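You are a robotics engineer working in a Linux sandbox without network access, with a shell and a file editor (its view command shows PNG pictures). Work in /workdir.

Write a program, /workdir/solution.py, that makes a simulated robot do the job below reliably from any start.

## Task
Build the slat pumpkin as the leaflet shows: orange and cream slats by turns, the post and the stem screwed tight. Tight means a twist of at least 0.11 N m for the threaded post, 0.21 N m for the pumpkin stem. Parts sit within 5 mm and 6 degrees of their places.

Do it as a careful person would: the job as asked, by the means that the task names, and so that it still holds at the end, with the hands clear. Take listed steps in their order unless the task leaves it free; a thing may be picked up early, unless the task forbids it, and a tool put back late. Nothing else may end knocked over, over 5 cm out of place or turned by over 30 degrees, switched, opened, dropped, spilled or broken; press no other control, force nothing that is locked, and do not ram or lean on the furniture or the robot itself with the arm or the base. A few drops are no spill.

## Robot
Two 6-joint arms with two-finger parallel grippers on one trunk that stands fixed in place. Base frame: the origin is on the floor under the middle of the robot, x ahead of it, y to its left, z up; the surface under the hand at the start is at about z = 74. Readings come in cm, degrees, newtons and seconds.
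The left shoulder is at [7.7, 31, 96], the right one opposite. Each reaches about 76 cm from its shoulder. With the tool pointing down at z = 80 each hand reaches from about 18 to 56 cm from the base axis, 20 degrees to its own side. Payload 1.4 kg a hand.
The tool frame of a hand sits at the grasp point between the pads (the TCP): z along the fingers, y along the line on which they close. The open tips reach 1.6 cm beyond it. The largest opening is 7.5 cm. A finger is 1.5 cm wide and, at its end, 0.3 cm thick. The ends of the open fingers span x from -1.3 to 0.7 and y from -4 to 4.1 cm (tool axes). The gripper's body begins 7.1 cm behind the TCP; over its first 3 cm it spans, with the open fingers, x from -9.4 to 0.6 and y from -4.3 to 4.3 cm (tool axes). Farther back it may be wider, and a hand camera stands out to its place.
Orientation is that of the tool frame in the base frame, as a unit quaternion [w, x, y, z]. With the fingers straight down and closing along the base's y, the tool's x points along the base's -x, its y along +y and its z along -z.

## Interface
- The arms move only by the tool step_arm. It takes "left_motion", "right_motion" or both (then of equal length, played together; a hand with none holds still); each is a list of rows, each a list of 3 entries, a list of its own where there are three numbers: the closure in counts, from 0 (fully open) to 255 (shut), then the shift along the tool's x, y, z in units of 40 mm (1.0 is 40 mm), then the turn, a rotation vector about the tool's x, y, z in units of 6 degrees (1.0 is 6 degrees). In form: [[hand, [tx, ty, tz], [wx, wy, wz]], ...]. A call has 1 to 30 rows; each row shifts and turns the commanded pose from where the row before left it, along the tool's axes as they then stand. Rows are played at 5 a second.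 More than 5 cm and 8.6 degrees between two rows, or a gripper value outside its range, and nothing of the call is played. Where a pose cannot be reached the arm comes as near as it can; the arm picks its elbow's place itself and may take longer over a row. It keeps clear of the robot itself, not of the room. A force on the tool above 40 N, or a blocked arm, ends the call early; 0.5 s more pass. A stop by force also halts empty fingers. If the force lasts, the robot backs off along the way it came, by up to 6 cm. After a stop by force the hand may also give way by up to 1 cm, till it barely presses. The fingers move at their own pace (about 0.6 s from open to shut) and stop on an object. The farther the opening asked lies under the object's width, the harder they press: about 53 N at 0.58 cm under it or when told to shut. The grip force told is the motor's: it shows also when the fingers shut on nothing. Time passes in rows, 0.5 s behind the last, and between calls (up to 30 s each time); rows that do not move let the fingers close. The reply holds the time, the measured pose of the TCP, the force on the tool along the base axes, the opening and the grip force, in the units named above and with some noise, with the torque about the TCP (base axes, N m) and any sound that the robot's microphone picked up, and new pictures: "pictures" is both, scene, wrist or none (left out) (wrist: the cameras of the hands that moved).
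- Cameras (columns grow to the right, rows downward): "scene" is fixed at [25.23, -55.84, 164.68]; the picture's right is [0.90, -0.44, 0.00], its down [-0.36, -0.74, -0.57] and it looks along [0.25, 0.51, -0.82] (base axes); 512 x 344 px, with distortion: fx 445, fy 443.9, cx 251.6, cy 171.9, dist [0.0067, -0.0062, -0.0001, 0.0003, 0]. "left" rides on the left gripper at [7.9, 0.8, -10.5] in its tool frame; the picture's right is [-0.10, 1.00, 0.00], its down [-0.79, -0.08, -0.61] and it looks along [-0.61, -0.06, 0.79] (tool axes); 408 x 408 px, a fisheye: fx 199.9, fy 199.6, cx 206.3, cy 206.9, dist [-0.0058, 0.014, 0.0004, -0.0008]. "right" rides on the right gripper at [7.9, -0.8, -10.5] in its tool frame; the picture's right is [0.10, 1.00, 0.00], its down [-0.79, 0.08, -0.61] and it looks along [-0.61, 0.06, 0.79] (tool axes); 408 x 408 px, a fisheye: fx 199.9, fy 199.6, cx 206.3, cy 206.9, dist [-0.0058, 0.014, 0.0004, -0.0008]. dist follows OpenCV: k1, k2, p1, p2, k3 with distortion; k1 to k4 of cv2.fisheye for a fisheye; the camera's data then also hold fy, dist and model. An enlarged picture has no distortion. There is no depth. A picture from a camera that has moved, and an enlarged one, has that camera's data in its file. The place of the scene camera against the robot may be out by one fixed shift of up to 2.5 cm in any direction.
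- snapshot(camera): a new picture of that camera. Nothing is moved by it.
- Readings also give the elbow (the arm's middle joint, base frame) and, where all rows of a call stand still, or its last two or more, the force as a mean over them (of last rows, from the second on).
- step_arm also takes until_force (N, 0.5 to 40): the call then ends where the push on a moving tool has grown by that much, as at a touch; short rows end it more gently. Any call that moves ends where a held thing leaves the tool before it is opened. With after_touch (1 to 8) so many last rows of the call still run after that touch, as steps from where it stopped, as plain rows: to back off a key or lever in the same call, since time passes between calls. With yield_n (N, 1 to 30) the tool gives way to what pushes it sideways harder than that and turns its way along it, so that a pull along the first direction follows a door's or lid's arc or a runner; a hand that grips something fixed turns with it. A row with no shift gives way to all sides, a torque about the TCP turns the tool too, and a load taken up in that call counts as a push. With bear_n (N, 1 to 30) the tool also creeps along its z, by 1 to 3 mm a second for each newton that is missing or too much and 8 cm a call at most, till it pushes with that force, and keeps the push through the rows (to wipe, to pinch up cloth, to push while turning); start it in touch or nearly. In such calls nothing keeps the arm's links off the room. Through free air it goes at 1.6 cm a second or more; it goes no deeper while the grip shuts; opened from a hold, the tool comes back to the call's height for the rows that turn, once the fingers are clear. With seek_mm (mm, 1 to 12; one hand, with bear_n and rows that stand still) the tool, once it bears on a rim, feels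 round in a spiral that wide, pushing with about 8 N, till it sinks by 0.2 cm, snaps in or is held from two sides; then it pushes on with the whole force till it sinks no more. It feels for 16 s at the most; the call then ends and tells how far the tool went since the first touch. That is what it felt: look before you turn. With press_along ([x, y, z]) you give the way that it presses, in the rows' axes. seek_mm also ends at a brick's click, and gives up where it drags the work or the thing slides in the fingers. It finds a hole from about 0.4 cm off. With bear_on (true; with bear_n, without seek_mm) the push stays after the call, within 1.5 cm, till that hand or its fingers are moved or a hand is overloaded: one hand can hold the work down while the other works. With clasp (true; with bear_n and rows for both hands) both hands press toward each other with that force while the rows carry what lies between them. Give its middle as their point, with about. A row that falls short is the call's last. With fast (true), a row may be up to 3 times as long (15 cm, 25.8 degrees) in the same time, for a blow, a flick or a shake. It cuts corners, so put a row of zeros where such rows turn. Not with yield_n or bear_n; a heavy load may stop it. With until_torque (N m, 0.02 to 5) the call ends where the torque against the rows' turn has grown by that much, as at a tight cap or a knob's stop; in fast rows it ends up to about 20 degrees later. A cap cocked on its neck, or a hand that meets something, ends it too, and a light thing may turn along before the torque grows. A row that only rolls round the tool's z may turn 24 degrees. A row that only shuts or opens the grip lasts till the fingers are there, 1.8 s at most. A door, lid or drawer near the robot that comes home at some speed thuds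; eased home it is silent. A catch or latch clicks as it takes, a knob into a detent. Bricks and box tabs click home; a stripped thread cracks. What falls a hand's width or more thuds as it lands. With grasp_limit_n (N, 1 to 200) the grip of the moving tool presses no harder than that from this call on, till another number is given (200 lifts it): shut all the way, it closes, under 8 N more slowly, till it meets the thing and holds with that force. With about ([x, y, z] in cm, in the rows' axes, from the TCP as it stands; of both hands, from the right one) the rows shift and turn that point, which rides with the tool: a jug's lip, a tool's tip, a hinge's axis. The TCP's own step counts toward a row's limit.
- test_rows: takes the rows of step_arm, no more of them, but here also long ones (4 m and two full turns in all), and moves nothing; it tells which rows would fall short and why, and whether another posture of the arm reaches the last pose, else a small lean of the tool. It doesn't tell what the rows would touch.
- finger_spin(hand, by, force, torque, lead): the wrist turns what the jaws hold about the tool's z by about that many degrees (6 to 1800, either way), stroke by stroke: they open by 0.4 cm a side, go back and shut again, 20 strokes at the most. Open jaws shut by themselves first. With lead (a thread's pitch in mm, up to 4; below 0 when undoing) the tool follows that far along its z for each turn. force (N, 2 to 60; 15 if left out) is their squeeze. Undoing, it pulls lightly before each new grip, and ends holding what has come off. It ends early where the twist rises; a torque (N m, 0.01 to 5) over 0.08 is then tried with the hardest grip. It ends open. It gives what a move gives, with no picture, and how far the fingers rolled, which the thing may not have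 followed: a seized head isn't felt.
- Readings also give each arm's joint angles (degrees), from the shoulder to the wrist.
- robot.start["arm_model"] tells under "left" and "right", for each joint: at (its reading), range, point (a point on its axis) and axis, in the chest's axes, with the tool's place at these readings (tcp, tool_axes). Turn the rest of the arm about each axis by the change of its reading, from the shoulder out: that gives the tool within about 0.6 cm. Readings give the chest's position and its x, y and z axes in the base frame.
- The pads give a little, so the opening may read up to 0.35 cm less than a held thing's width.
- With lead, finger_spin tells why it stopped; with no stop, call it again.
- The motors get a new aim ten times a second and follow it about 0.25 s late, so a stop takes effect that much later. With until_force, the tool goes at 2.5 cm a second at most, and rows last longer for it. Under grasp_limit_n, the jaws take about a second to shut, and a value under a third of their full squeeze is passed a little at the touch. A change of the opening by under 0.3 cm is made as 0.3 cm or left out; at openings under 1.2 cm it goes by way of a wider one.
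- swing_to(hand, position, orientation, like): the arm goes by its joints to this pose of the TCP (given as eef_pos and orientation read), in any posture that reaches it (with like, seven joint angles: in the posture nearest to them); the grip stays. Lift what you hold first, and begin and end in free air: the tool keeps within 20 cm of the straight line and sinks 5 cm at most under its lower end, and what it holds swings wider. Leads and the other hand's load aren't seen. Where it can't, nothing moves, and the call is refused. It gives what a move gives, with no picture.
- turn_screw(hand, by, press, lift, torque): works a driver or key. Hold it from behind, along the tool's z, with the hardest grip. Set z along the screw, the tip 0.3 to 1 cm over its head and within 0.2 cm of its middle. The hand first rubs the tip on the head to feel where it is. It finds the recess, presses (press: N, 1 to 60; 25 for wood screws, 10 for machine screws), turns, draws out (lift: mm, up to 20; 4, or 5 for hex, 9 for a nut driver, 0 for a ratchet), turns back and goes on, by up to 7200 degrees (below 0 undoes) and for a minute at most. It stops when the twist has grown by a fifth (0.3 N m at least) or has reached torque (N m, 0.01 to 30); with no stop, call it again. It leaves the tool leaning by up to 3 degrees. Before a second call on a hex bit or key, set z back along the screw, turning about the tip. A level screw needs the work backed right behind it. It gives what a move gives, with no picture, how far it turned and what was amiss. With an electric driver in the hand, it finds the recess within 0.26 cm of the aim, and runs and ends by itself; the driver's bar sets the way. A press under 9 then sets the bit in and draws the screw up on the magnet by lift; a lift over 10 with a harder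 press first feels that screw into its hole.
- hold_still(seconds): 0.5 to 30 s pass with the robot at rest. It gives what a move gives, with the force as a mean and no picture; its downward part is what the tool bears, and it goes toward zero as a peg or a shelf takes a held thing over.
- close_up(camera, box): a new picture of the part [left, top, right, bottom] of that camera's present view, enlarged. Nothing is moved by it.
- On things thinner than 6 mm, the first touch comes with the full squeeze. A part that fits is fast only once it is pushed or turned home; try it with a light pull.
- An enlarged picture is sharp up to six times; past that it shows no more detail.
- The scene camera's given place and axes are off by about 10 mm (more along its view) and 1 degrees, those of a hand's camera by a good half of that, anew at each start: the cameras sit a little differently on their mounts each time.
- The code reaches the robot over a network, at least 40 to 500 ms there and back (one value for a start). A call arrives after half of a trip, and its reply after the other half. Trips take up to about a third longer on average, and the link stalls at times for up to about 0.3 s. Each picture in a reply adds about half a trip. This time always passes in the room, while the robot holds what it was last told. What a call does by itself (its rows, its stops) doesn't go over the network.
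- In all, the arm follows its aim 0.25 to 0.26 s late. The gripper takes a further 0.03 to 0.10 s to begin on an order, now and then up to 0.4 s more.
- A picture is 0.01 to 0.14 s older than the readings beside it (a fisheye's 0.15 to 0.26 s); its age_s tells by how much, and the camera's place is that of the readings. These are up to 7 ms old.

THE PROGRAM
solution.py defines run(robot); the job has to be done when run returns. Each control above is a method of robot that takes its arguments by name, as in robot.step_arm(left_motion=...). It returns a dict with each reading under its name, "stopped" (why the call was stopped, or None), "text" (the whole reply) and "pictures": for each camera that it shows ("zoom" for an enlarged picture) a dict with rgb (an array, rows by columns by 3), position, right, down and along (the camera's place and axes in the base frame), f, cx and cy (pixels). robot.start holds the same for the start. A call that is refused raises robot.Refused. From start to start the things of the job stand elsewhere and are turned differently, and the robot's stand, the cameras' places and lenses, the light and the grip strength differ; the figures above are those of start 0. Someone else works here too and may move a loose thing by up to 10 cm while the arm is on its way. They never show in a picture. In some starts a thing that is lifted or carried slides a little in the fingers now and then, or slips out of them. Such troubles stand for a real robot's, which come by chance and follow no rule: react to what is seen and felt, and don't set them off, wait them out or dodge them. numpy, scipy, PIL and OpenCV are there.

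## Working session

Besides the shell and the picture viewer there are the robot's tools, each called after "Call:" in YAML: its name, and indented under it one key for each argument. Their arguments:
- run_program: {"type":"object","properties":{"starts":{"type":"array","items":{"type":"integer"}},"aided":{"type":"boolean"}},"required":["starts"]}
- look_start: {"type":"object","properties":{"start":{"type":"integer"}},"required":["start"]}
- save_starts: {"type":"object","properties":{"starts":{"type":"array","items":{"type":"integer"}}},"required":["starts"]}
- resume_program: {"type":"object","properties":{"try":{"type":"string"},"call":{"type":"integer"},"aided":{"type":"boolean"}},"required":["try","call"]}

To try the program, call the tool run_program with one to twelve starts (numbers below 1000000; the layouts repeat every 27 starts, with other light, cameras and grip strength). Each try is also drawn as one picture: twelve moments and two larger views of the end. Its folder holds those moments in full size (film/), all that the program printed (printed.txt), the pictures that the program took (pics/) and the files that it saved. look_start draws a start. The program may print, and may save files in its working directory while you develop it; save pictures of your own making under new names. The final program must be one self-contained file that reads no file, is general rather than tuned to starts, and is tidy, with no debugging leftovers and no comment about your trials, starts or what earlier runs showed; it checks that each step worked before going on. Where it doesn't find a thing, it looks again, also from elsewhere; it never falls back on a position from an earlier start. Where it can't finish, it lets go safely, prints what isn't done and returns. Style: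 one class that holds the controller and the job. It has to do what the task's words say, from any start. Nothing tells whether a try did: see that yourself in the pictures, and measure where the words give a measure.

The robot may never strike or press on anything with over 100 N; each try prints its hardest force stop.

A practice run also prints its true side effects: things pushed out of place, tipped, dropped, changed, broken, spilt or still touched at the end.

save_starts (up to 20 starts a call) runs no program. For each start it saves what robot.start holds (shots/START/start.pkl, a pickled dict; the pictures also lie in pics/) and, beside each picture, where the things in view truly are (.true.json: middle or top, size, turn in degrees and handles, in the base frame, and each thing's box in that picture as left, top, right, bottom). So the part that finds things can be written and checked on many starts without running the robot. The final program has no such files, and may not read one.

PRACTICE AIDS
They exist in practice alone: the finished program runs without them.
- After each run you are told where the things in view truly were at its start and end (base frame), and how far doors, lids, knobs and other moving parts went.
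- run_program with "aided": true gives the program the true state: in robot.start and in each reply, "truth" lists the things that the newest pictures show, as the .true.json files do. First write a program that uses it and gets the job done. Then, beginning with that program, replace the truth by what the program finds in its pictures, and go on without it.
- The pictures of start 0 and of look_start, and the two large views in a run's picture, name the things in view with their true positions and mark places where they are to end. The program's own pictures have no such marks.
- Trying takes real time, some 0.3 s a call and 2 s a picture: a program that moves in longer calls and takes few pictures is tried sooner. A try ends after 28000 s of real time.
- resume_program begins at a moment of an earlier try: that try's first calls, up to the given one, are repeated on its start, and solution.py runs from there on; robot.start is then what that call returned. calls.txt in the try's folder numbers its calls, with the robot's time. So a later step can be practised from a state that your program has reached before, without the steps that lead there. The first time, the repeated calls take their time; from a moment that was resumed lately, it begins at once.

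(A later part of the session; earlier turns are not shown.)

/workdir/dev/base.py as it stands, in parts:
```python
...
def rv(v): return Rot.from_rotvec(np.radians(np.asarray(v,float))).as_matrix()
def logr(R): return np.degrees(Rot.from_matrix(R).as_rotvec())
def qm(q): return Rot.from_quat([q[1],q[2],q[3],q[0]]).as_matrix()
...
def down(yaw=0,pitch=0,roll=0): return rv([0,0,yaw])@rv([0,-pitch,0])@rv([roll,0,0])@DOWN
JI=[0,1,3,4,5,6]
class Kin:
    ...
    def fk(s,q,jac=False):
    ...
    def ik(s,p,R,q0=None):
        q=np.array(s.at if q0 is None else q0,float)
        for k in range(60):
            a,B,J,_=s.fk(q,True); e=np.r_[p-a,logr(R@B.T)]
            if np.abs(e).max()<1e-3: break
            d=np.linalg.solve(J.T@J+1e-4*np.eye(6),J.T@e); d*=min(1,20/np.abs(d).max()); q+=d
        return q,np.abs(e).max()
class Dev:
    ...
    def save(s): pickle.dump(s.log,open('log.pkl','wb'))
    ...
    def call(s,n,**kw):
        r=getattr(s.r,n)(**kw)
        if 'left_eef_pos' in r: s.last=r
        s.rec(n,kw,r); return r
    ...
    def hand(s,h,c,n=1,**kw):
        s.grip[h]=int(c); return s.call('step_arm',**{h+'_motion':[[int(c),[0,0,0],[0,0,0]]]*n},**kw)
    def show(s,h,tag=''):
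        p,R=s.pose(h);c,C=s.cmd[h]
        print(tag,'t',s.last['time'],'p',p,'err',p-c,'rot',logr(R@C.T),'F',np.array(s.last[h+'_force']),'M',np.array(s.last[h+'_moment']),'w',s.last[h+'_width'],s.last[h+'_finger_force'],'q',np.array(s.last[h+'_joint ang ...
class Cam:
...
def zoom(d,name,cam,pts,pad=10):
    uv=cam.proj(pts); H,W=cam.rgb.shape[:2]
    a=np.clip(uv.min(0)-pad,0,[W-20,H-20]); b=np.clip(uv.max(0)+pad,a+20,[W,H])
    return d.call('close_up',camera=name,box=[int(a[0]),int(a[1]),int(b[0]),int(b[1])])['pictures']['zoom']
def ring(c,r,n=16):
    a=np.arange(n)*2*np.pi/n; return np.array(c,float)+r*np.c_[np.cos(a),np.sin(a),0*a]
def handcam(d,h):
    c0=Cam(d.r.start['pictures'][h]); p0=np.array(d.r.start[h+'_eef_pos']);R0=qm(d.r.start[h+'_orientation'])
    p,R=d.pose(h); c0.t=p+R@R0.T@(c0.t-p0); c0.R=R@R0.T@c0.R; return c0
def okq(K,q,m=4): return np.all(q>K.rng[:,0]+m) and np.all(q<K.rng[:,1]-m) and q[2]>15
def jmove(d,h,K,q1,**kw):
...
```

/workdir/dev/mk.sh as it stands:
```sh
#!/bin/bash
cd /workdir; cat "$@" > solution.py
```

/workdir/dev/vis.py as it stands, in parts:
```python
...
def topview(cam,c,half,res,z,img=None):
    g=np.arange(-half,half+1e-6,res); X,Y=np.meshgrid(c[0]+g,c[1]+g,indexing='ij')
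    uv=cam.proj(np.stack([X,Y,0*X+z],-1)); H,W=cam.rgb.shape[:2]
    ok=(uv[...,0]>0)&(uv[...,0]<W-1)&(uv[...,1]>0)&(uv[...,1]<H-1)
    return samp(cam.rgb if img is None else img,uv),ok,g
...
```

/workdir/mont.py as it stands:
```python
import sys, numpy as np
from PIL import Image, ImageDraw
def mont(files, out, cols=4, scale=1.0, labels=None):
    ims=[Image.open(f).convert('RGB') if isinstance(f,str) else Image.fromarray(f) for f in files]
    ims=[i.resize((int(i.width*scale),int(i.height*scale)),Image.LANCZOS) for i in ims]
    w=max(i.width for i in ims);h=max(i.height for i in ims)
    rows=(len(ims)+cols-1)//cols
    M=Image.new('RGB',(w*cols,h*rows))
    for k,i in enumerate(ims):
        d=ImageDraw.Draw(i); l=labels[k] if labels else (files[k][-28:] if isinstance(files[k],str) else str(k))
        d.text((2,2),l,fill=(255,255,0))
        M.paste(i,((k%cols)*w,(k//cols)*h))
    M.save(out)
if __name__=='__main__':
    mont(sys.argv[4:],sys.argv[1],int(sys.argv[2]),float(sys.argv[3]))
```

View /workdir/m1.png

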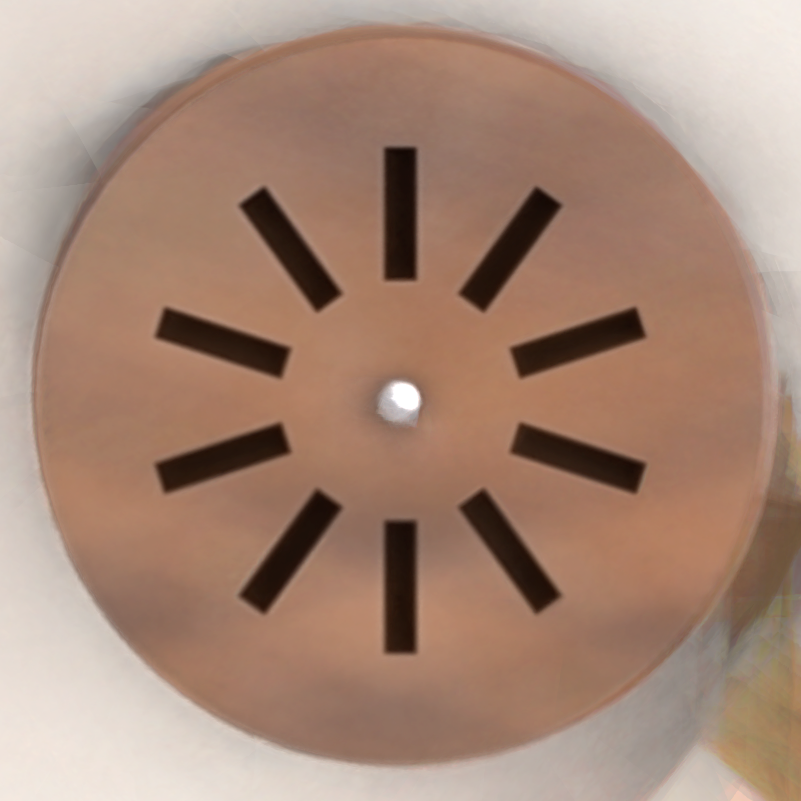

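```bash
cd /workdir; sed -i 's/^SL=.*/SL=[2.40,5.06,0.65]/' dev/vis.py; cd dev; python3 t2.py >/dev/null; cat > t3.py <<'E'
from vis import *
from scipy.optimize import least_squares
def torq(K,q):
    p,R,J,P=K.fk(q,True); A=J[3:].T
    # rough link masses
    pts=[(1,1.4,(P[1]+P[2])/2),(2,1.0,(P[2]+P[3])/2),(3,0.45,(P[3]+P[4])/2),(4,0.4,P[5]),(5,0.75,p+R@[-3.5,0,-9])]
    return np.array([sum(m*np.cross(x-P[i],[0,0,-9.81])@A[i]/100 for l,m,x in pts if l>=i) for i in range(6)])
for run in ['005_start24','005_start6']:
  out,c,yaw,am=pickle.load(open(run+'.pkl','rb'))
  for h in ['left','right']:
    K=Kin(am[h]); O=[o for o in out if o['h']==h and o['inl']>0.6]
    for o in O:
        o['tau']=torq(K,o['q']); o['F']=K.fk(o['q'])
        k=np.round((logr(o['R'])[2]-yaw)/36); o['R']=o['R']@rv([0,0,-36*k])
        o['pc']=o['cam'][1].T@(o['p']-o['cam'][0]); o['Rc']=o['cam'][1].T@o['R']
        p,R=o['F']; o['m']=(R.T@(o['cam'][0]-p),R.T@o['cam'][1])
        o['dir']=np.sign(o['q']-o['prev']) if o['prev'] is not None else 0*o['q']
    def res(x,use):
        x=x*use; e=[]
        for o in O:
            dq=x[:6]+x[12:18]*o['tau']+x[18:24]*o['dir']+x[28:34]*np.tanh(o['tau']/0.1)+x[34:40]*(o['q']-[30,20,90,50,90,0])/100
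            p,R=K.fk(o['q']+dq); t=p+R@(o['m'][0]+x[6:9]); C=R@rv(x[9:12])@o['m'][1]
            P=t+C@o['pc']*(1+x[27]/100); D=C@o['Rc']
            e.append(np.r_[P-[c[0]+x[24],c[1]+x[25],76.4+x[40]],0.4*logr(D@rv([0,0,-yaw-x[26]]))])
        return np.array(e)
    sig=np.r_[[3]*6,[.5]*3,[1]*3,[1]*6,[.5]*6,0.04,0.04,0.3,1,[.5]*6,[1]*6,0.2]
    for name,idx in [('off+cam',list(range(12))+[24,25,26,27]),('+comp',list(range(18))+[24,25,26,27]),('+dir',list(range(28))),('all',list(range(41)))]:
        use=np.zeros(41);use[idx]=1
        r=least_squares(lambda x:np.r_[res(x,use).ravel()/0.05,x/sig],np.zeros(41),loss='soft_l1',max_nfev=15); e=res(r.x,use)
        print(run,h,name,e.std(0)*[1,1,1,2.5,2.5,2.5])
        x=r.x
        if name in('+comp','all'): print('   off',x[:6],'cam',x[6:12],'comp',x[12:18],'sc',x[27],'\n   dir',x[18:24],'gsign',x[28:34],'gain',x[34:40],x[40])
  print(np.array([o['tau'] for o in O]).mean(0),np.array([o['tau'] for o in O]).std(0))
E
python3 t3.py
```

```text
005_start24 left off+cam [0.08 0.09 0.15 0.19 0.22 0.17]
005_start24 left +comp [0.07 0.1  0.14 0.19 0.18 0.17]
   off [-0.45 -0.74  0.81 -0.19 -0.93 -1.78] cam [ 0.17 -0.07 -0.05 -0.68 -0.73  0.28] comp [ 0.    0.04 -0.05  0.36  0.24 -0.02] sc -0.48757095769979203 
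   dir [-0.  0.  0. -0.  0. -0.] gsign [0. 0. 0. 0. 0. 0.] gain [0. 0. 0. 0. 0. 0.] 0.0
005_start24 left +dir [0.06 0.06 0.11 0.17 0.18 0.08]
005_start24 left all [0.04 0.05 0.1  0.17 0.16 0.08]
   off [-0.42 -1.58  1.57 -0.3  -0.86 -1.56] cam [ 0.11 -0.03 -0.04 -0.59 -0.67  0.23] comp [-0.    0.17 -0.29  0.39  0.02 -0.  ] sc -0.5816083350380212 
   dir [-0.16 -0.13  0.   -0.01 -0.06 -0.32] gsign [ 0.   -0.04  0.04  0.32 -0.02 -0.  ] gain [ 0.09 -0.12  1.04  0.63  0.07 -0.01] 0.10320217261331915
005_start24 right off+cam [0.12 0.11 0.09 0.13 0.18 0.15]
005_start24 right +comp [0.1  0.12 0.09 0.13 0.13 0.15]
   off [-0.32  0.12 -0.34  2.    0.72  0.67] cam [ 0.37  0.09 -0.17  0.49  0.19 -0.  ] comp [ 0.    0.02  0.    0.34 -0.08 -0.03] sc 0.21358795505066996 
   dir [-0. -0. -0. -0. -0.  0.] gsign [0. 0. 0. 0. 0. 0.] gain [0. 0. 0. 0. 0. 0.] 0.0
005_start24 right +dir [0.05 0.04 0.08 0.12 0.11 0.07]
005_start24 right all [0.04 0.03 0.07 0.11 0.08 0.07]
   off [-0.25 -0.04 -0.06  1.34  0.76  0.39] cam [ 0.29  0.14 -0.08  0.47  0.07  0.3 ] comp [-0.    0.07 -0.03  0.43 -0.28 -0.  ] sc -0.05936214566928219 
   dir [-0.17 -0.06 -0.01 -0.01 -0.09 -0.02] gsign [ 0.   -0.03 -0.06  0.42  0.24 -0.01] gain [-0.03 -0.01  0.52  0.48  0.29 -0.08] -0.08864081823015059
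[ 0.    8.56  5.57  0.45  0.07 -0.  ] [0.   1.68 0.23 0.23 0.14 0.  ]
005_start6 left off+cam [0.07 0.06 0.09 0.13 0.11 0.12]
005_start6 left +comp [0.07 0.07 0.07 0.11 0.12 0.13]
   off [-0.62 -1.33  0.46 -2.93 -0.89  2.38] cam [ 0.47 -0.65 -1.19  0.07 -0.02 -1.7 ] comp [ 0.    0.07 -0.04  0.43  0.81 -0.01] sc -0.6570381477177666 
   dir [ 0. -0.  0.  0. -0. -0.] gsign [0. 0. 0. 0. 0. 0.] gain [0. 0. 0. 0. 0. 0.] 0.0
005_start6 left +dir [0.05 0.04 0.06 0.11 0.09 0.08]
005_start6 left all [0.04 0.04 0.06 0.1  0.11 0.07]
   off [-0.53 -1.2   0.08 -2.7  -0.8   4.31] cam [ 0.36 -0.24 -1.34  0.14 -0.01 -0.1 ] comp [ 0.    0.07 -0.01 -0.05  0.03  0.  ] sc -0.9545610880587598 
   dir [-0.13 -0.08 -0.03 -0.01 -0.05 -0.35] gsign [-0.   -0.04  0.01  0.17  0.12  0.01] gain [ 0.2   0.08 -0.26 -0.67 -0.    0.05] 0.2987360779178238
005_start6 right off+cam [0.1  0.1  0.11 0.12 0.19 0.17]
005_start6 right +comp [0.09 0.11 0.1  0.11 0.15 0.17]
   off [ 0.26 -0.51  2.56  2.42  0.91 -0.6 ] cam [ 0.01  0.11  0.62  0.21  0.33 -0.14] comp [ 0.    0.03 -0.33  0.63  0.32 -0.01] sc -0.023316845499494192 
   dir [ 0.  0.  0. -0. -0.  0.] gsign [0. 0. 0. 0. 0. 0.] gain [0. 0. 0. 0. 0. 0.] 0.0
005_start6 right +dir [0.04 0.05 0.09 0.14 0.12 0.08]
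005_start6 right all [0.04 0.06 0.09 0.1  0.13 0.07]
   off [ 0.06  0.01  0.34  2.06  0.95 -0.31] cam [-0.14  0.01  0.51  0.19  0.33 -0.28] comp [-0.    0.05 -0.1   0.24 -0.08  0.  ] sc 0.06421442362523175 
   dir [-0.16 -0.03  0.01  0.   -0.04 -0.02] gsign [-0.   -0.02  0.25  0.55  0.1   0.  ] gain [-0.12  0.07  0.69  0.22  0.13 -0.06] 0.035018863584943494
[0.   8.2  5.58 0.49 0.02 0.  ] [0.   1.98 0.29 0.26 0.16 0.  ]
```

```bash
cd /workdir; cat > dev/e3.py <<'E'
import sys
def run(robot):
    sys.stdout=open('out.txt','w')
    d=Dev(robot); T={t['name']:t for t in robot.start['truth']}
    c=np.array(T['slotted disc']['centre']); c[2]=76.4; yo=T['threaded post']['centre'][1]-20
    try:
        for h,sg in (('left',1),('right',-1)):
            K=Kin(robot.start['arm_model'][h]); home=K.ik(np.array([28,36*sg,102.]),down(0,15))[0]
            def go(p,yaw,pitch,**kw):
                q,e=K.ik(np.array(p,float),down(yaw,pitch),home); assert e<0.01 and okq(K,q),(p,q,e)
                return jmove(d,h,K,q,**kw)
            jmove(d,h,K,home)
            go([26,22*sg,84],-20*sg,0)
            for g in (0,100,190,255):
                d.hand(h,g); d.hand(h,g,2); d.show(h)
                d.call('close_up',camera=h,box=[136,160,276,300])
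            d.hand(h,0)
            jmove(d,h,K,home)
            y=yo+25.5*sg
            go([44,y,99],0,25,pictures='wrist')
            go([48,y,95],0,20,pictures='wrist')
            zoom(d,h,handcam(d,h),np.array([[46,y-9,89],[55,y+9,89],[46,y+9,76],[46,y-9,76]]),10)
            go([49,y,91.5],0,15,pictures='wrist')
            zoom(d,h,handcam(d,h),np.array([[46,y-4,89],[55,y+4,89],[46,y+4,76],[46,y-4,76]]),10)
            go([46,y,100],0,30)
            for n in (['threaded post','pumpkin stem'] if h=='left' else ['leaf cap']):
                p=np.array(T[n]['centre']); az=np.degrees(np.arctan2(p[1]-30*sg,p[0]-6)); u=rv([0,0,az])@[1,0,0]
                a=p-u*7; a[2]=99
                go(a,az,50,pictures='wrist')
                zoom(d,h,handcam(d,h),np.vstack([ring(p+[0,0,s*T[n]['size'][2]/2],T[n]['size'][0]/2) for s in (1,-1)]),20)
            jmove(d,h,K,home)
    finally: d.save()
E
dev/mk.sh dev/base.py dev/e3.py
```

```text
(no output)
```

Call:
run_program:
  starts: [24,6]
  aided: true

```text
start 24: the program ran to its end; ended at 59 s after 52 calls; force stops 0; side effects: none; picture: runs/006_start24/film.png
truly, at the start (base frame, cm): slotted disc middle [42.0, 5.8, 75.8], turned -157.0 degrees; orange pumpkin slat middle [50.5, 38.7, 81.7], turned 0.0 degrees; cream pumpkin slat middle [50.5, 34.6, 81.7], turned 0.0 degrees; orange pumpkin slat middle [50.5, -16.4, 81.7], turned 0.0 degrees; cream pumpkin slat middle [50.5, 26.4, 81.7], turned 0.0 degrees; orange pumpkin slat middle [50.5, 30.5, 81.7], turned 0.0 degrees; cream pumpkin slat middle [50.5, -12.3, 81.7], turned 0.0 degrees; orange pumpkin slat middle [50.5, 22.3, 81.7], turned 0.0 degrees; cream pumpkin slat middle [50.5, -28.7, 81.7], turned 0.0 degrees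; orange pumpkin slat middle [50.5, -24.6, 81.7], turned 0.0 degrees; cream pumpkin slat middle [50.5, -20.5, 81.7], turned 0.0 degrees; leaf cap middle [60.4, -12.3, 75.1], turned -85.0 degrees; threaded post middle [62.5, 25.0, 82.2], turned -90.0 degrees; pumpkin stem middle [56.0, 0.9, 76.4], turned 165.0 degrees; cone pick middle [22.5, -61.5, 78.1], turned -90.0 degrees; rose pick middle [30.8, -61.4, 77.0], turned -90.0 degrees
truly, at the end (base frame, cm): slotted disc middle [42.0, 5.8, 75.8], turned -157.0 degrees; orange pumpkin slat middle [50.5, 38.7, 81.7], turned 0.0 degrees; cream pumpkin slat middle [50.5, 34.6, 81.7], turned 0.0 degrees; orange pumpkin slat middle [50.5, -16.4, 81.7], turned 0.0 degrees; cream pumpkin slat middle [50.5, 26.4, 81.7], turned 0.0 degrees; orange pumpkin slat middle [50.5, 30.5, 81.7], turned 0.0 degrees; cream pumpkin slat middle [50.5, -12.3, 81.7], turned 0.0 degrees; orange pumpkin slat middle [50.5, 22.3, 81.7], turned 0.0 degrees; cream pumpkin slat middle [50.5, -28.7, 81.7], turned 0.0 degrees; orange pumpkin slat middle [50.5, -24.6, 81.7], turned 0.0 degrees; cream pumpkin slat middle [50.5, -20.5, 81.7], turned 0.0 degrees; leaf cap middle [60.4, -12.3, 75.1], turned -85.0 degrees; threaded post middle [62.5, 25.0, 82.2], turned -90.0 degrees; pumpkin stem middle [56.0, 0.9, 76.4], turned 165.0 degrees; bow tie joiner middle [45.5, 51.9, 75.6], turned -90.0 degrees; cone pick middle [22.5, -61.5, 78.1], turned -90.0 degrees

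start 6: the program ran to its end; ended at 72 s after 52 calls; force stops 0; side effects: none; picture: runs/006_start6/film.png
truly, at the start (base frame, cm): slotted disc middle [43.0, 1.2, 75.8], turned -70.0 degrees; orange pumpkin slat middle [50.5, 28.7, 81.7], turned 0.0 degrees; cream pumpkin slat middle [50.5, 24.6, 81.7], turned 0.0 degrees; orange pumpkin slat middle [50.5, -26.4, 81.7], turned 0.0 degrees; cream pumpkin slat middle [50.5, 16.4, 81.7], turned 0.0 degrees; orange pumpkin slat middle [50.5, 20.5, 81.7], turned 0.0 degrees; cream pumpkin slat middle [50.5, -22.3, 81.7], turned 0.0 degrees; orange pumpkin slat middle [50.5, 12.3, 81.7], turned 0.0 degrees; cream pumpkin slat middle [50.5, -38.7, 81.7], turned 0.0 degrees; orange pumpkin slat middle [50.5, -34.6, 81.7], turned 0.0 degrees; cream pumpkin slat middle [50.5, -30.5, 81.7], turned 0.0 degrees; leaf cap middle [72.0, -34.8, 75.1], turned 134.0 degrees; threaded post middle [62.5, 15.0, 82.2], turned -90.0 degrees; pumpkin stem middle [64.7, -4.6, 76.4], turned 166.0 degrees; bow tie joiner middle [45.5, 41.9, 75.6], turned -90.0 degrees; bow tie joiner middle [45.5, 48.3, 75.6], turned -90.0 degrees
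truly, at the end (base frame, cm): slotted disc middle [43.0, 1.2, 75.8], turned -70.0 degrees; orange pumpkin slat middle [50.5, 28.7, 81.7], turned 0.0 degrees; cream pumpkin slat middle [50.5, 24.6, 81.7], turned 0.0 degrees; orange pumpkin slat middle [50.5, -26.4, 81.7], turned 0.0 degrees; cream pumpkin slat middle [50.5, 16.4, 81.7], turned 0.0 degrees; orange pumpkin slat middle [50.5, 20.5, 81.7], turned 0.0 degrees; cream pumpkin slat middle [50.5, -22.3, 81.7], turned 0.0 degrees; orange pumpkin slat middle [50.5, 12.3, 81.7], turned 0.0 degrees; cream pumpkin slat middle [50.5, -38.7, 81.7], turned 0.0 degrees; orange pumpkin slat middle [50.5, -34.6, 81.7], turned 0.0 degrees; cream pumpkin slat middle [50.5, -30.5, 81.7], turned 0.0 degrees; leaf cap middle [72.0, -34.8, 75.1], turned 134.0 degrees; threaded post middle [62.5, 15.0, 82.2], turned -90.0 degrees; pumpkin stem middle [64.7, -4.6, 76.4], turned 166.0 degrees; bow tie joiner middle [45.5, 41.9, 75.6], turned -90.0 degrees; bow tie joiner middle [45.5, 48.3, 75.6], turned -90.0 degrees
```

```bash
cd /workdir; python3 mont.py m1.png 4 1 $(ls runs/006_start24/pics/*.png | tail -n +4 | head -12) $(ls runs/006_start6/pics/*.png | tail -n +4 | head -4);  python3 mont.py m2.png 4 1 $(ls runs/006_start24/pics/*.png | tail -n +16 | head -12) 
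```

```text
(no output)
```

View /workdir/m1.png

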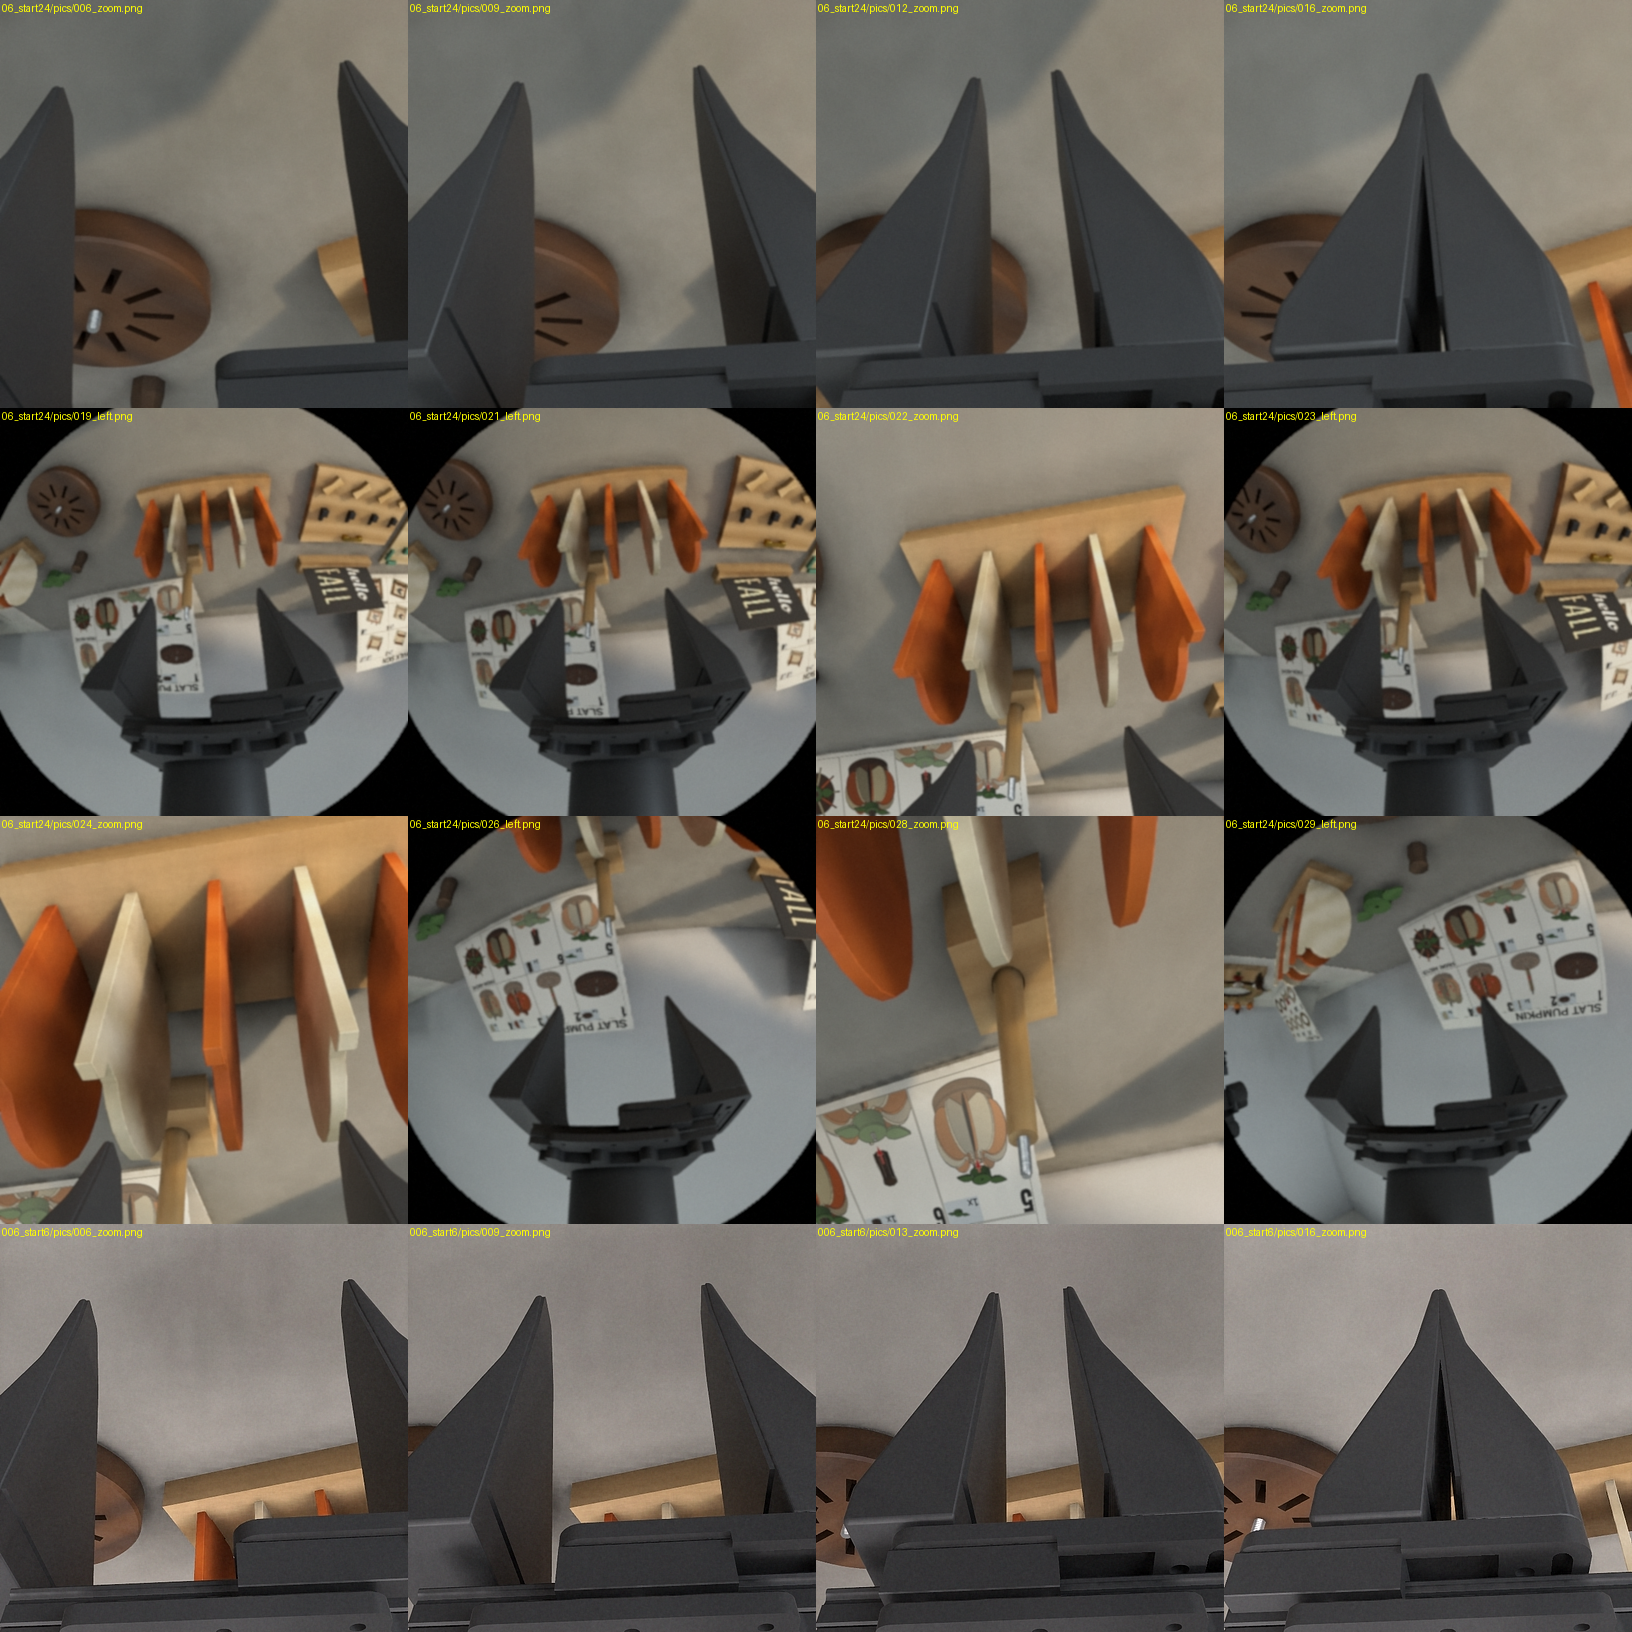

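View /workdir/m2.png

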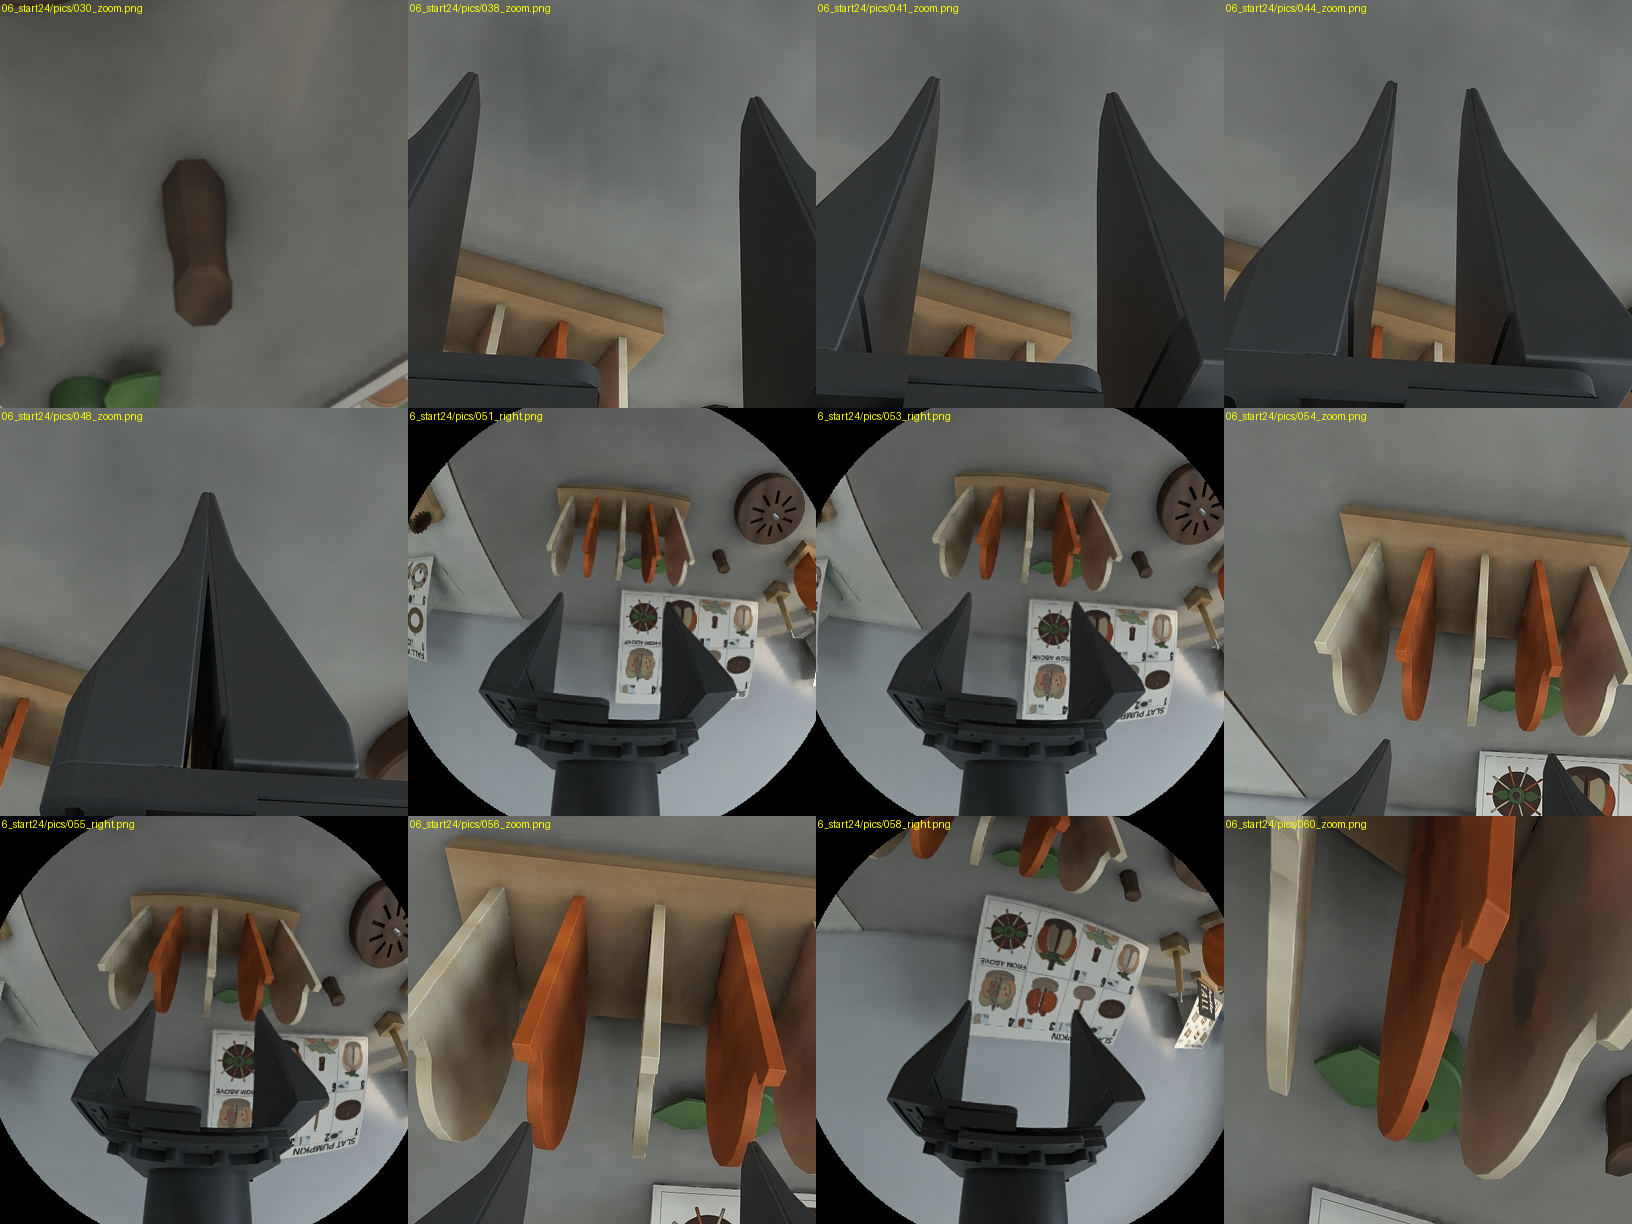

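```bash
cd /workdir/dev; cat > t4.py <<'E'
from vis import *
from scipy.optimize import least_squares
exec(open('t3.py').read().split('for run in')[0])
def tips(cam,n):
    g=cv2.GaussianBlur(cam.rgb.astype(np.float32).mean(-1),(0,0),0.8)
    g=cv2.resize(g[:200],None,fx=4,fy=4,interpolation=cv2.INTER_CUBIC)
    th=cv2.threshold(g.astype(np.uint8),0,255,cv2.THRESH_OTSU)[0]
    k,lab,st,_=cv2.connectedComponentsWithStats((g<th).astype(np.uint8))
    out=[]
    for i in np.argsort(-st[1:,4])[:n]+1:
        v,u=np.nonzero(lab==i); m=v<v.min()+12
        out.append([(u[m].mean()+.5)/4-.5,(v.min()+.5)/4-.5])
    return np.array(sorted(out))
D=[]
for run in ['24','6']:
  out,c,yaw,am=pickle.load(open('005_start'+run+'.pkl','rb')); L=pickle.load(open(f'../runs/006_start{run}/log.pkl','rb'))
  for h in ['left','right']:
    K=Kin(am[h]); O=[o for o in out if o['h']==h and o['inl']>0.6]
    for o in O:
        o['tau']=torq(K,o['q']); o['F']=K.fk(o['q'])
        k=np.round((logr(o['R'])[2]-yaw)/36); o['R']=o['R']@rv([0,0,-36*k])
        o['pc']=o['cam'][1].T@(o['p']-o['cam'][0]); o['Rc']=o['cam'][1].T@o['R']
        p,R=np.array(o['rd'][h+'_eef_pos']),qm(o['rd'][h+'_orientation'])
        o['m']=(R.T@(o['cam'][0]-p),R.T@o['cam'][1]); o['fe']=np.r_[p-o['F'][0],logr(R@o['F'][1].T)]
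        o['dir']=np.sign(o['q']-o['prev']) if o['prev'] is not None else 0*o['q']
    m0=(np.mean([o['m'][0] for o in O],0),Rot.from_matrix([o['m'][1] for o in O]).mean().as_matrix())
    print('mount',m0[0],np.round(m0[1].T,4).tolist(),np.std([o['m'][0] for o in O],0),'fk err',np.mean([o['fe'] for o in O],0),np.std([o['fe'] for o in O],0))
    F=[]
    for i,(n,kw,r,cmd) in enumerate(L):
        if n=='close_up' and kw['camera']==h and kw['box']==[136,160,276,300]:
            cam=Cam(r['pictures']['zoom']); w=L[i-1][2][h+'_width']; uv=tips(cam,2 if w>0.5 else 1)
            F.append((w,(uv-cam.c)/cam.f))
    D.append((K,O,c,yaw,m0,F))
def res(x,g,K,O,c,yaw,m0,F):
    e=[]
    for o in O:
        dq=x[:6]+x[12:18]*o['dir']+g[4:10]*o['tau']+g[10:16]*np.tanh(o['tau']/0.1)
        p,R=K.fk(o['q']+dq); t=p+R@(o['m'][0]+x[6:9]); C=R@rv(x[9:12])@o['m'][1]
        p2,R2=K.fk(o['q']); 
        P=t+C@o['pc']*(1+g[3]/100)+o['fe'][:3]; Dd=rv(o['fe'][3:])@C@o['Rc']
        P=t+o['fe'][:3]+rv(o['fe'][3:])@C@o['pc']*(1+g[3]/100)+np.cross(np.radians(o['fe'][3:]),t-p)
        e.append(np.r_[P-[c[0]+x[18],c[1]+x[19],76.4+g[16]],0.4*logr(Dd@rv([0,0,-yaw-x[20]]))])
    f=[]
    for w,uv in F:
        T=np.array([[g[0],s*(w/2+g[1]),g[2]] for s in ((-1,1) if len(uv)==2 else (0,))])
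        X=(T-m0[0]-x[6:9])@(rv(x[9:12])@m0[1]); f+=list(((X[:,:2]/X[:,2:]-uv)*14).ravel())
    return np.array(e),np.array(f)
sig=np.r_[[3]*6,[.5]*3,[1]*3,[.3]*6,0.04,0.04,0.3]; gs=np.r_[1,1,0.02,1,[1]*6,[.5]*6,0.2]; g0=np.zeros(17);g0[2]=1.6
def tot(X):
    g=X[:17]; r=[(g-g0)/gs]
    for i,d in enumerate(D):
        x=X[17+21*i:38+21*i]; e,f=res(x,g,*d); r+=[e.ravel()/0.05,f/0.015,x/sig]
    return np.concatenate(r)
r=least_squares(tot,np.r_[g0,np.zeros(84)],loss='soft_l1',max_nfev=12); X=r.x; g=X[:17]
print('tip',g[:3],'sc',g[3],'comp',g[4:10],'gs',g[10:16],'z',g[16])
for i,d in enumerate(D):
    x=X[17+21*i:38+21*i]; e,f=res(x,g,*d); print(e.std(0)*[1,1,1,2.5,2.5,2.5],f,'\n off',x[:6],'cam',x[6:12],'dir',x[12:18])
E
time python3 t4.py
```

```text
mount [  7.97   0.72 -10.44] [[-0.097, 0.9953, 0.0], [-0.7872, -0.0767, -0.6119], [-0.6091, -0.0594, 0.7909]] [0.04 0.04 0.02] fk err [-0.    0.   -0.    0.   -0.01 -0.01] [0.03 0.02 0.03 0.04 0.03 0.08]
mount [  7.92  -0.75 -10.46] [[0.0977, 0.9952, 0.0], [-0.787, 0.0773, -0.6121], [-0.6091, 0.0598, 0.7908]] [0.02 0.02 0.02] fk err [ 0.    0.    0.02  0.01 -0.02  0.02] [0.02 0.03 0.02 0.06 0.08 0.06]
mount [  8.01   0.74 -10.44] [[-0.0976, 0.9952, -0.0006], [-0.7866, -0.0776, -0.6126], [-0.6097, -0.0593, 0.7904]] [0.05 0.07 0.03] fk err [ 0.    0.   -0.01  0.01  0.    0.  ] [0.02 0.02 0.02 0.06 0.06 0.07]
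mount [  7.91  -0.75 -10.45] [[0.0979, 0.9952, 0.0004], [-0.7865, 0.0776, -0.6127], [-0.6098, 0.0596, 0.7903]] [0.02 0.02 0.02] fk err [ 0.01  0.01  0.01  0.03 -0.02  0.02] [0.02 0.02 0.02 0.07 0.06 0.06]
tip [0.68 0.16 1.56] sc -0.31567868177564584 comp [-0.    0.03  0.02  0.26 -0.06  0.  ] gs [-0.   -0.16 -0.01  0.38  0.07  0.  ] z -0.13532218677122063
[0.14 0.11 0.16 0.22 0.19 0.1 ] [ 0.03 -0.21 -0.04 -0.28  0.02 -0.21 -0.03 -0.26  0.   -0.22 -0.01 -0.25 -0.01 -0.22] 
 off [-0.09 -0.04 -0.08 -0.36 -0.63 -0.61] cam [-0.13  0.05 -0.07 -0.57 -0.65  0.51] dir [-0.13 -0.04 -0.03 -0.07 -0.05 -0.54]
[0.05 0.11 0.08 0.19 0.14 0.06] [ 0.02 -0.01 -0.02 -0.03  0.01 -0.01 -0.02 -0.03 -0.   -0.01 -0.   -0.02  0.   -0.01] 
 off [-0.27  0.18  0.29  0.7   0.64  0.11] cam [ 0.24 -0.01 -0.    0.19  0.24  0.07] dir [-0.15 -0.07 -0.02  0.02 -0.05  0.04]
[0.18 0.33 0.16 0.31 0.32 0.34] [-0.01  0.02  0.01  0.1  -0.    0.04  0.01  0.09  0.    0.05  0.01  0.07  0.    0.06] 
 off [-0.48 -0.68 -0.84 -1.35 -0.76  1.46] cam [ 0.49 -0.41 -1.04  0.26 -0.36 -1.31] dir [ 0.08 -0.02 -0.14 -0.17 -0.21  1.36]
[0.24 0.11 0.11 0.19 0.14 0.04] [ 0.36 -0.01  0.21 -0.04  0.33 -0.01  0.24 -0.04  0.3  -0.01  0.26 -0.03  0.29 -0.02] 
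 off [-0.09  0.37  0.62  1.12  0.68 -0.26] cam [-0.05 -0.3   0.58  0.08  0.45 -0.27] dir [-0.17 -0.1  -0.02 -0.08 -0.13 -0.11]
real	0m23.131s
user	0m24.223s
sys	0m0.104s
```

```bash
cd /workdir/dev; sed -i "s/r=least_squares(tot,np.r_\[g0,np.zeros(84)\],loss='soft_l1',max_nfev=12)/r=least_squares(tot,np.r_[g0,np.zeros(84)],max_nfev=10);r=least_squares(tot,r.x,loss='soft_l1',f_scale=2,max_nfev=10)/" t4.py; cat >> t4.py <<'E'
for o in D[2][1][:26:2]: print(o['m'][0],o['q'])
E
python3 t4.py | tail -n +5
```

```text
tip [0.68 0.16 1.58] sc -0.7616244672493749 comp [-0.    0.05 -0.11  0.43 -0.1  -0.01] gs [-0.   -0.06  0.08  0.25  0.16 -0.02] z -0.027345348951853768
[0.04 0.07 0.11 0.19 0.15 0.08] [ 0.03  0.01 -0.01 -0.02  0.02  0.01 -0.01 -0.02  0.01  0.01  0.01 -0.01  0.    0.02] 
 off [-0.39 -0.67  0.84 -0.36 -0.87 -1.61] cam [ 0.08  0.03  0.12 -0.54 -0.77  0.22] dir [-0.16 -0.07 -0.   -0.04 -0.04 -0.31]
[0.04 0.04 0.07 0.11 0.06 0.06] [-0.   -0.01 -0.    0.   -0.   -0.   -0.    0.   -0.01  0.    0.01  0.    0.    0.  ] 
 off [-0.09 -0.21  0.59  1.55  0.75  0.83] cam [ 0.27  0.04  0.09  0.49  0.03 -0.08] dir [-0.18 -0.08 -0.02 -0.02 -0.08 -0.03]
[0.04 0.05 0.06 0.1  0.09 0.08] [ 0.01  0.   -0.01 -0.01  0.    0.01 -0.   -0.    0.    0.    0.01 -0.   -0.    0.  ] 
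 off [-0.59 -0.73  0.42 -3.18 -0.8   3.94] cam [ 0.41 -0.32 -1.18  0.15 -0.03 -0.5 ] dir [-0.11 -0.06 -0.05 -0.03 -0.06 -0.39]
[0.04 0.04 0.09 0.13 0.11 0.06] [-0.01 -0.01  0.    0.01 -0.01 -0.01  0.   -0.   -0.01 -0.    0.   -0.    0.    0.01] 
 off [ 0.24 -0.49  1.18  2.23  0.94 -0.15] cam [-0.09 -0.01  0.82  0.22  0.26 -0.49] dir [-0.19 -0.06  0.01 -0.   -0.08 -0.01]
[  7.93   0.66 -10.41] [  10.6   -6.4  119.1   74.3   57.6 -103.8]
[  7.94   0.65 -10.41] [ 24.6   4.3  98.8  75.   77.7 -79.4]
[  7.95   0.7  -10.4 ] [ 35.1  27.2  94.3  49.8  71.9 -61. ]
[  8.04   0.74 -10.46] [  3.9 -17.6 123.8  54.4  67.5 -48.7]
[  8.02   0.69 -10.46] [ 19.5  36.6  52.5  74.9  80.  -33.9]
[  8.03   0.7  -10.49] [ 27.6   4.  124.4  21.8  77.1 -22.2]
[  8.03   0.74 -10.45] [27.9 38.9 58.7 74.4 89.1 -2.8]
[  8.05   0.76 -10.44] [15.9 19.5 84.8 74.3 90.1  9. ]
[  8.03   0.85 -10.42] [10.8 21.9 81.1 76.  90.8 17.5]
[  8.04   0.73 -10.45] [ 56.   21.2 103.5  36.7 100.2  27.8]
[  8.06   0.8  -10.43] [33.5 34.6 56.5 75.8 99.1 32.6]
[  8.03   0.81 -10.42] [ 41.8   7.4 115.6  48.4 105.1  58. ]
[  8.02   0.85 -10.46] [ 53.7  33.4  64.5  79.9 105.7  81.2]
```

```bash
cd /workdir/dev; cat > t5.py <<'E'
from vis import *
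exec(open('t3.py').read().split('for run in')[0])
for run in ['005_start24','005_start6']:
    L=pickle.load(open(f'../runs/{run}/log.pkl','rb'))
    for h in ['left','right']:
        K=Kin(L[0][2]['arm_model'][h]); E=[];Dr=[];Ta=[];prev=None
        for n,kw,r,cmd in L:
            if n=='step_arm' and h+'_motion' in kw:
                q=np.array(r[h+'_joint angles'])[JI]; qc=K.ik(*cmd[h],q)[0]
                if prev is not None and len(kw[h+'_motion'])<30: E.append(q-qc);Dr.append(qc-prev);Ta.append(torq(K,q))
                prev=qc
        E=np.array(E);Dr=np.array(Dr);Ta=np.array(Ta)
        print(run,h)
        for j in range(6):
            a=E[Dr[:,j]>3,j];b=E[Dr[:,j]<-3,j]
            print('  ',j,'up %.2f %.2f  down %.2f %.2f'%(a.mean(),a.std(),b.mean(),b.std()),len(a),len(b))
E
python3 t5.py
```

```text
005_start24 left
   0 up -0.10 0.10  down 0.32 0.10 11 12
   1 up -0.89 0.24  down 0.64 0.18 12 12
   2 up -0.42 0.21  down 0.80 0.35 14 10
   3 up -0.71 0.27  down 0.67 0.12 10 12
   4 up -0.66 0.12  down 0.73 0.16 8 10
   5 up -0.43 0.18  down 0.65 0.06 17 2
005_start24 right
   0 up -0.28 0.16  down 0.26 0.11 14 12
   1 up -0.85 0.21  down 0.77 0.24 12 14
   2 up -0.48 0.23  down 0.69 0.42 14 10
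   3 up -0.60 0.20  down 0.67 0.26 10 12
   4 up -0.62 0.19  down 0.61 0.16 11 8
   5 up -0.41 0.13  down 0.39 0.09 14 2
005_start6 left
   0 up -0.14 0.15  down 0.21 0.16 14 12
   1 up -0.85 0.38  down 0.62 0.20 13 13
   2 up -0.66 0.25  down 0.67 0.61 13 14
   3 up -0.17 0.42  down 0.81 0.12 12 9
   4 up -0.67 0.09  down 0.69 0.11 10 11
   5 up -0.40 0.16  down 0.55 0.24 20 2
005_start6 right
   0 up -0.35 0.12  down 0.34 0.20 12 12
   1 up -0.77 0.32  down 0.93 0.29 12 12
   2 up -0.81 0.34  down 0.72 0.44 14 11
   3 up -0.52 0.22  down 0.76 0.36 10 10
   4 up -0.61 0.15  down 0.62 0.16 13 9
   5 up -0.42 0.23  down 0.35 0.25 17 2
```

```bash
cd /workdir/dev; cat > t6.py <<'E'
from vis import *
s=pickle.load(open('../shots/0/start.pkl','rb'))
K=Kin(s['arm_model']['left'])
for cx in (27,30,33):
  for pitch in (10,20):
    for z in (87.5,104):
        line=[]
        for az in (-170,-162,-126,-90,-54,-18,18,54):
            p=np.array([cx,0,z])+rv([0,0,az])@[3.7,0,0]
            q,e=K.ik(p,down(az,pitch),[45,20,80,60,90,np.clip(az+50,-100,100)])
            m=np.minimum(q-K.rng[:,0],K.rng[:,1]-q); m[2]-=8
            line.append(f'{az}:j{m.argmin()}={m.min():.0f}' if e<0.01 else f'{az}:--')
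        print(cx,pitch,z,' '.join(line))
ims=[]
for z in (74,80,86):
  row=[]
  for st in (15,12,9,13):
    c=Cam(pickle.load(open(f'../shots/{st}/start.pkl','rb'))['pictures']['scene'])
    im,ok,g=topview(c,[35,0],50,0.25,z); im=(im*ok[...,None])[::-1,::-1].copy()
    for x in (10,20,30): cv2.line(im,(0,int((85-x)*4)),(400,int((85-x)*4)),(255,255,0),1)
    row.append(im)
  ims.append(np.hstack(row))
Image.fromarray(np.vstack(ims)).save('../m1.png')
E
python3 t6.py
```

```text
27 10 87.5 -170:j5=10 -162:j5=19 -126:j3=34 -90:j3=36 -54:j3=36 -18:j3=36 18:j3=33 54:j5=17
27 10 104 -170:j3=-9 -162:j3=-8 -126:j3=-5 -90:j3=-5 -54:j3=-5 -18:j3=-5 18:j3=-6 54:j3=-9
27 20 87.5 -170:j5=5 -162:j5=13 -126:j3=39 -90:j3=48 -54:j3=52 -18:j3=48 18:j3=38 54:j5=11
27 20 104 -170:j3=-16 -162:j3=-13 -126:j3=0 -90:j3=10 -54:j3=14 -18:j3=10 18:j3=-0 54:j3=-14
30 10 87.5 -170:j5=6 -162:j5=15 -126:j3=31 -90:j3=33 -54:j3=34 -18:j3=34 18:j3=32 54:j5=20
30 10 104 -170:j3=-12 -162:j3=-11 -126:j3=-9 -90:j3=-11 -54:-- -18:j3=-12 18:j3=-9 54:j3=-11
30 20 87.5 -170:j5=1 -162:j5=9 -126:j3=36 -90:j3=46 -54:j3=50 -18:j3=47 18:j3=37 54:j5=15
30 20 104 -170:j3=-20 -162:j3=-17 -126:j3=-4 -90:j3=7 -54:j3=11 -18:j3=8 18:j3=-2 54:j3=-15
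33 10 87.5 -170:j5=2 -162:j5=11 -126:j3=28 -90:j3=30 -54:j3=31 -18:j3=31 18:j3=29 54:j5=23
33 10 104 -170:j3=-15 -162:j3=-15 -126:j3=-16 -90:-- -54:-- -18:-- 18:j3=-20 54:j3=-14
33 20 87.5 -170:j5=-3 -162:j5=6 -126:j3=32 -90:j3=43 -54:j3=48 -18:j3=45 18:j3=36 54:j5=18
33 20 104 -170:j3=-25 -162:j3=-23 -126:j3=-9 -90:j3=2 -54:j3=7 -18:j3=5 18:j3=-5 54:j3=-18
```

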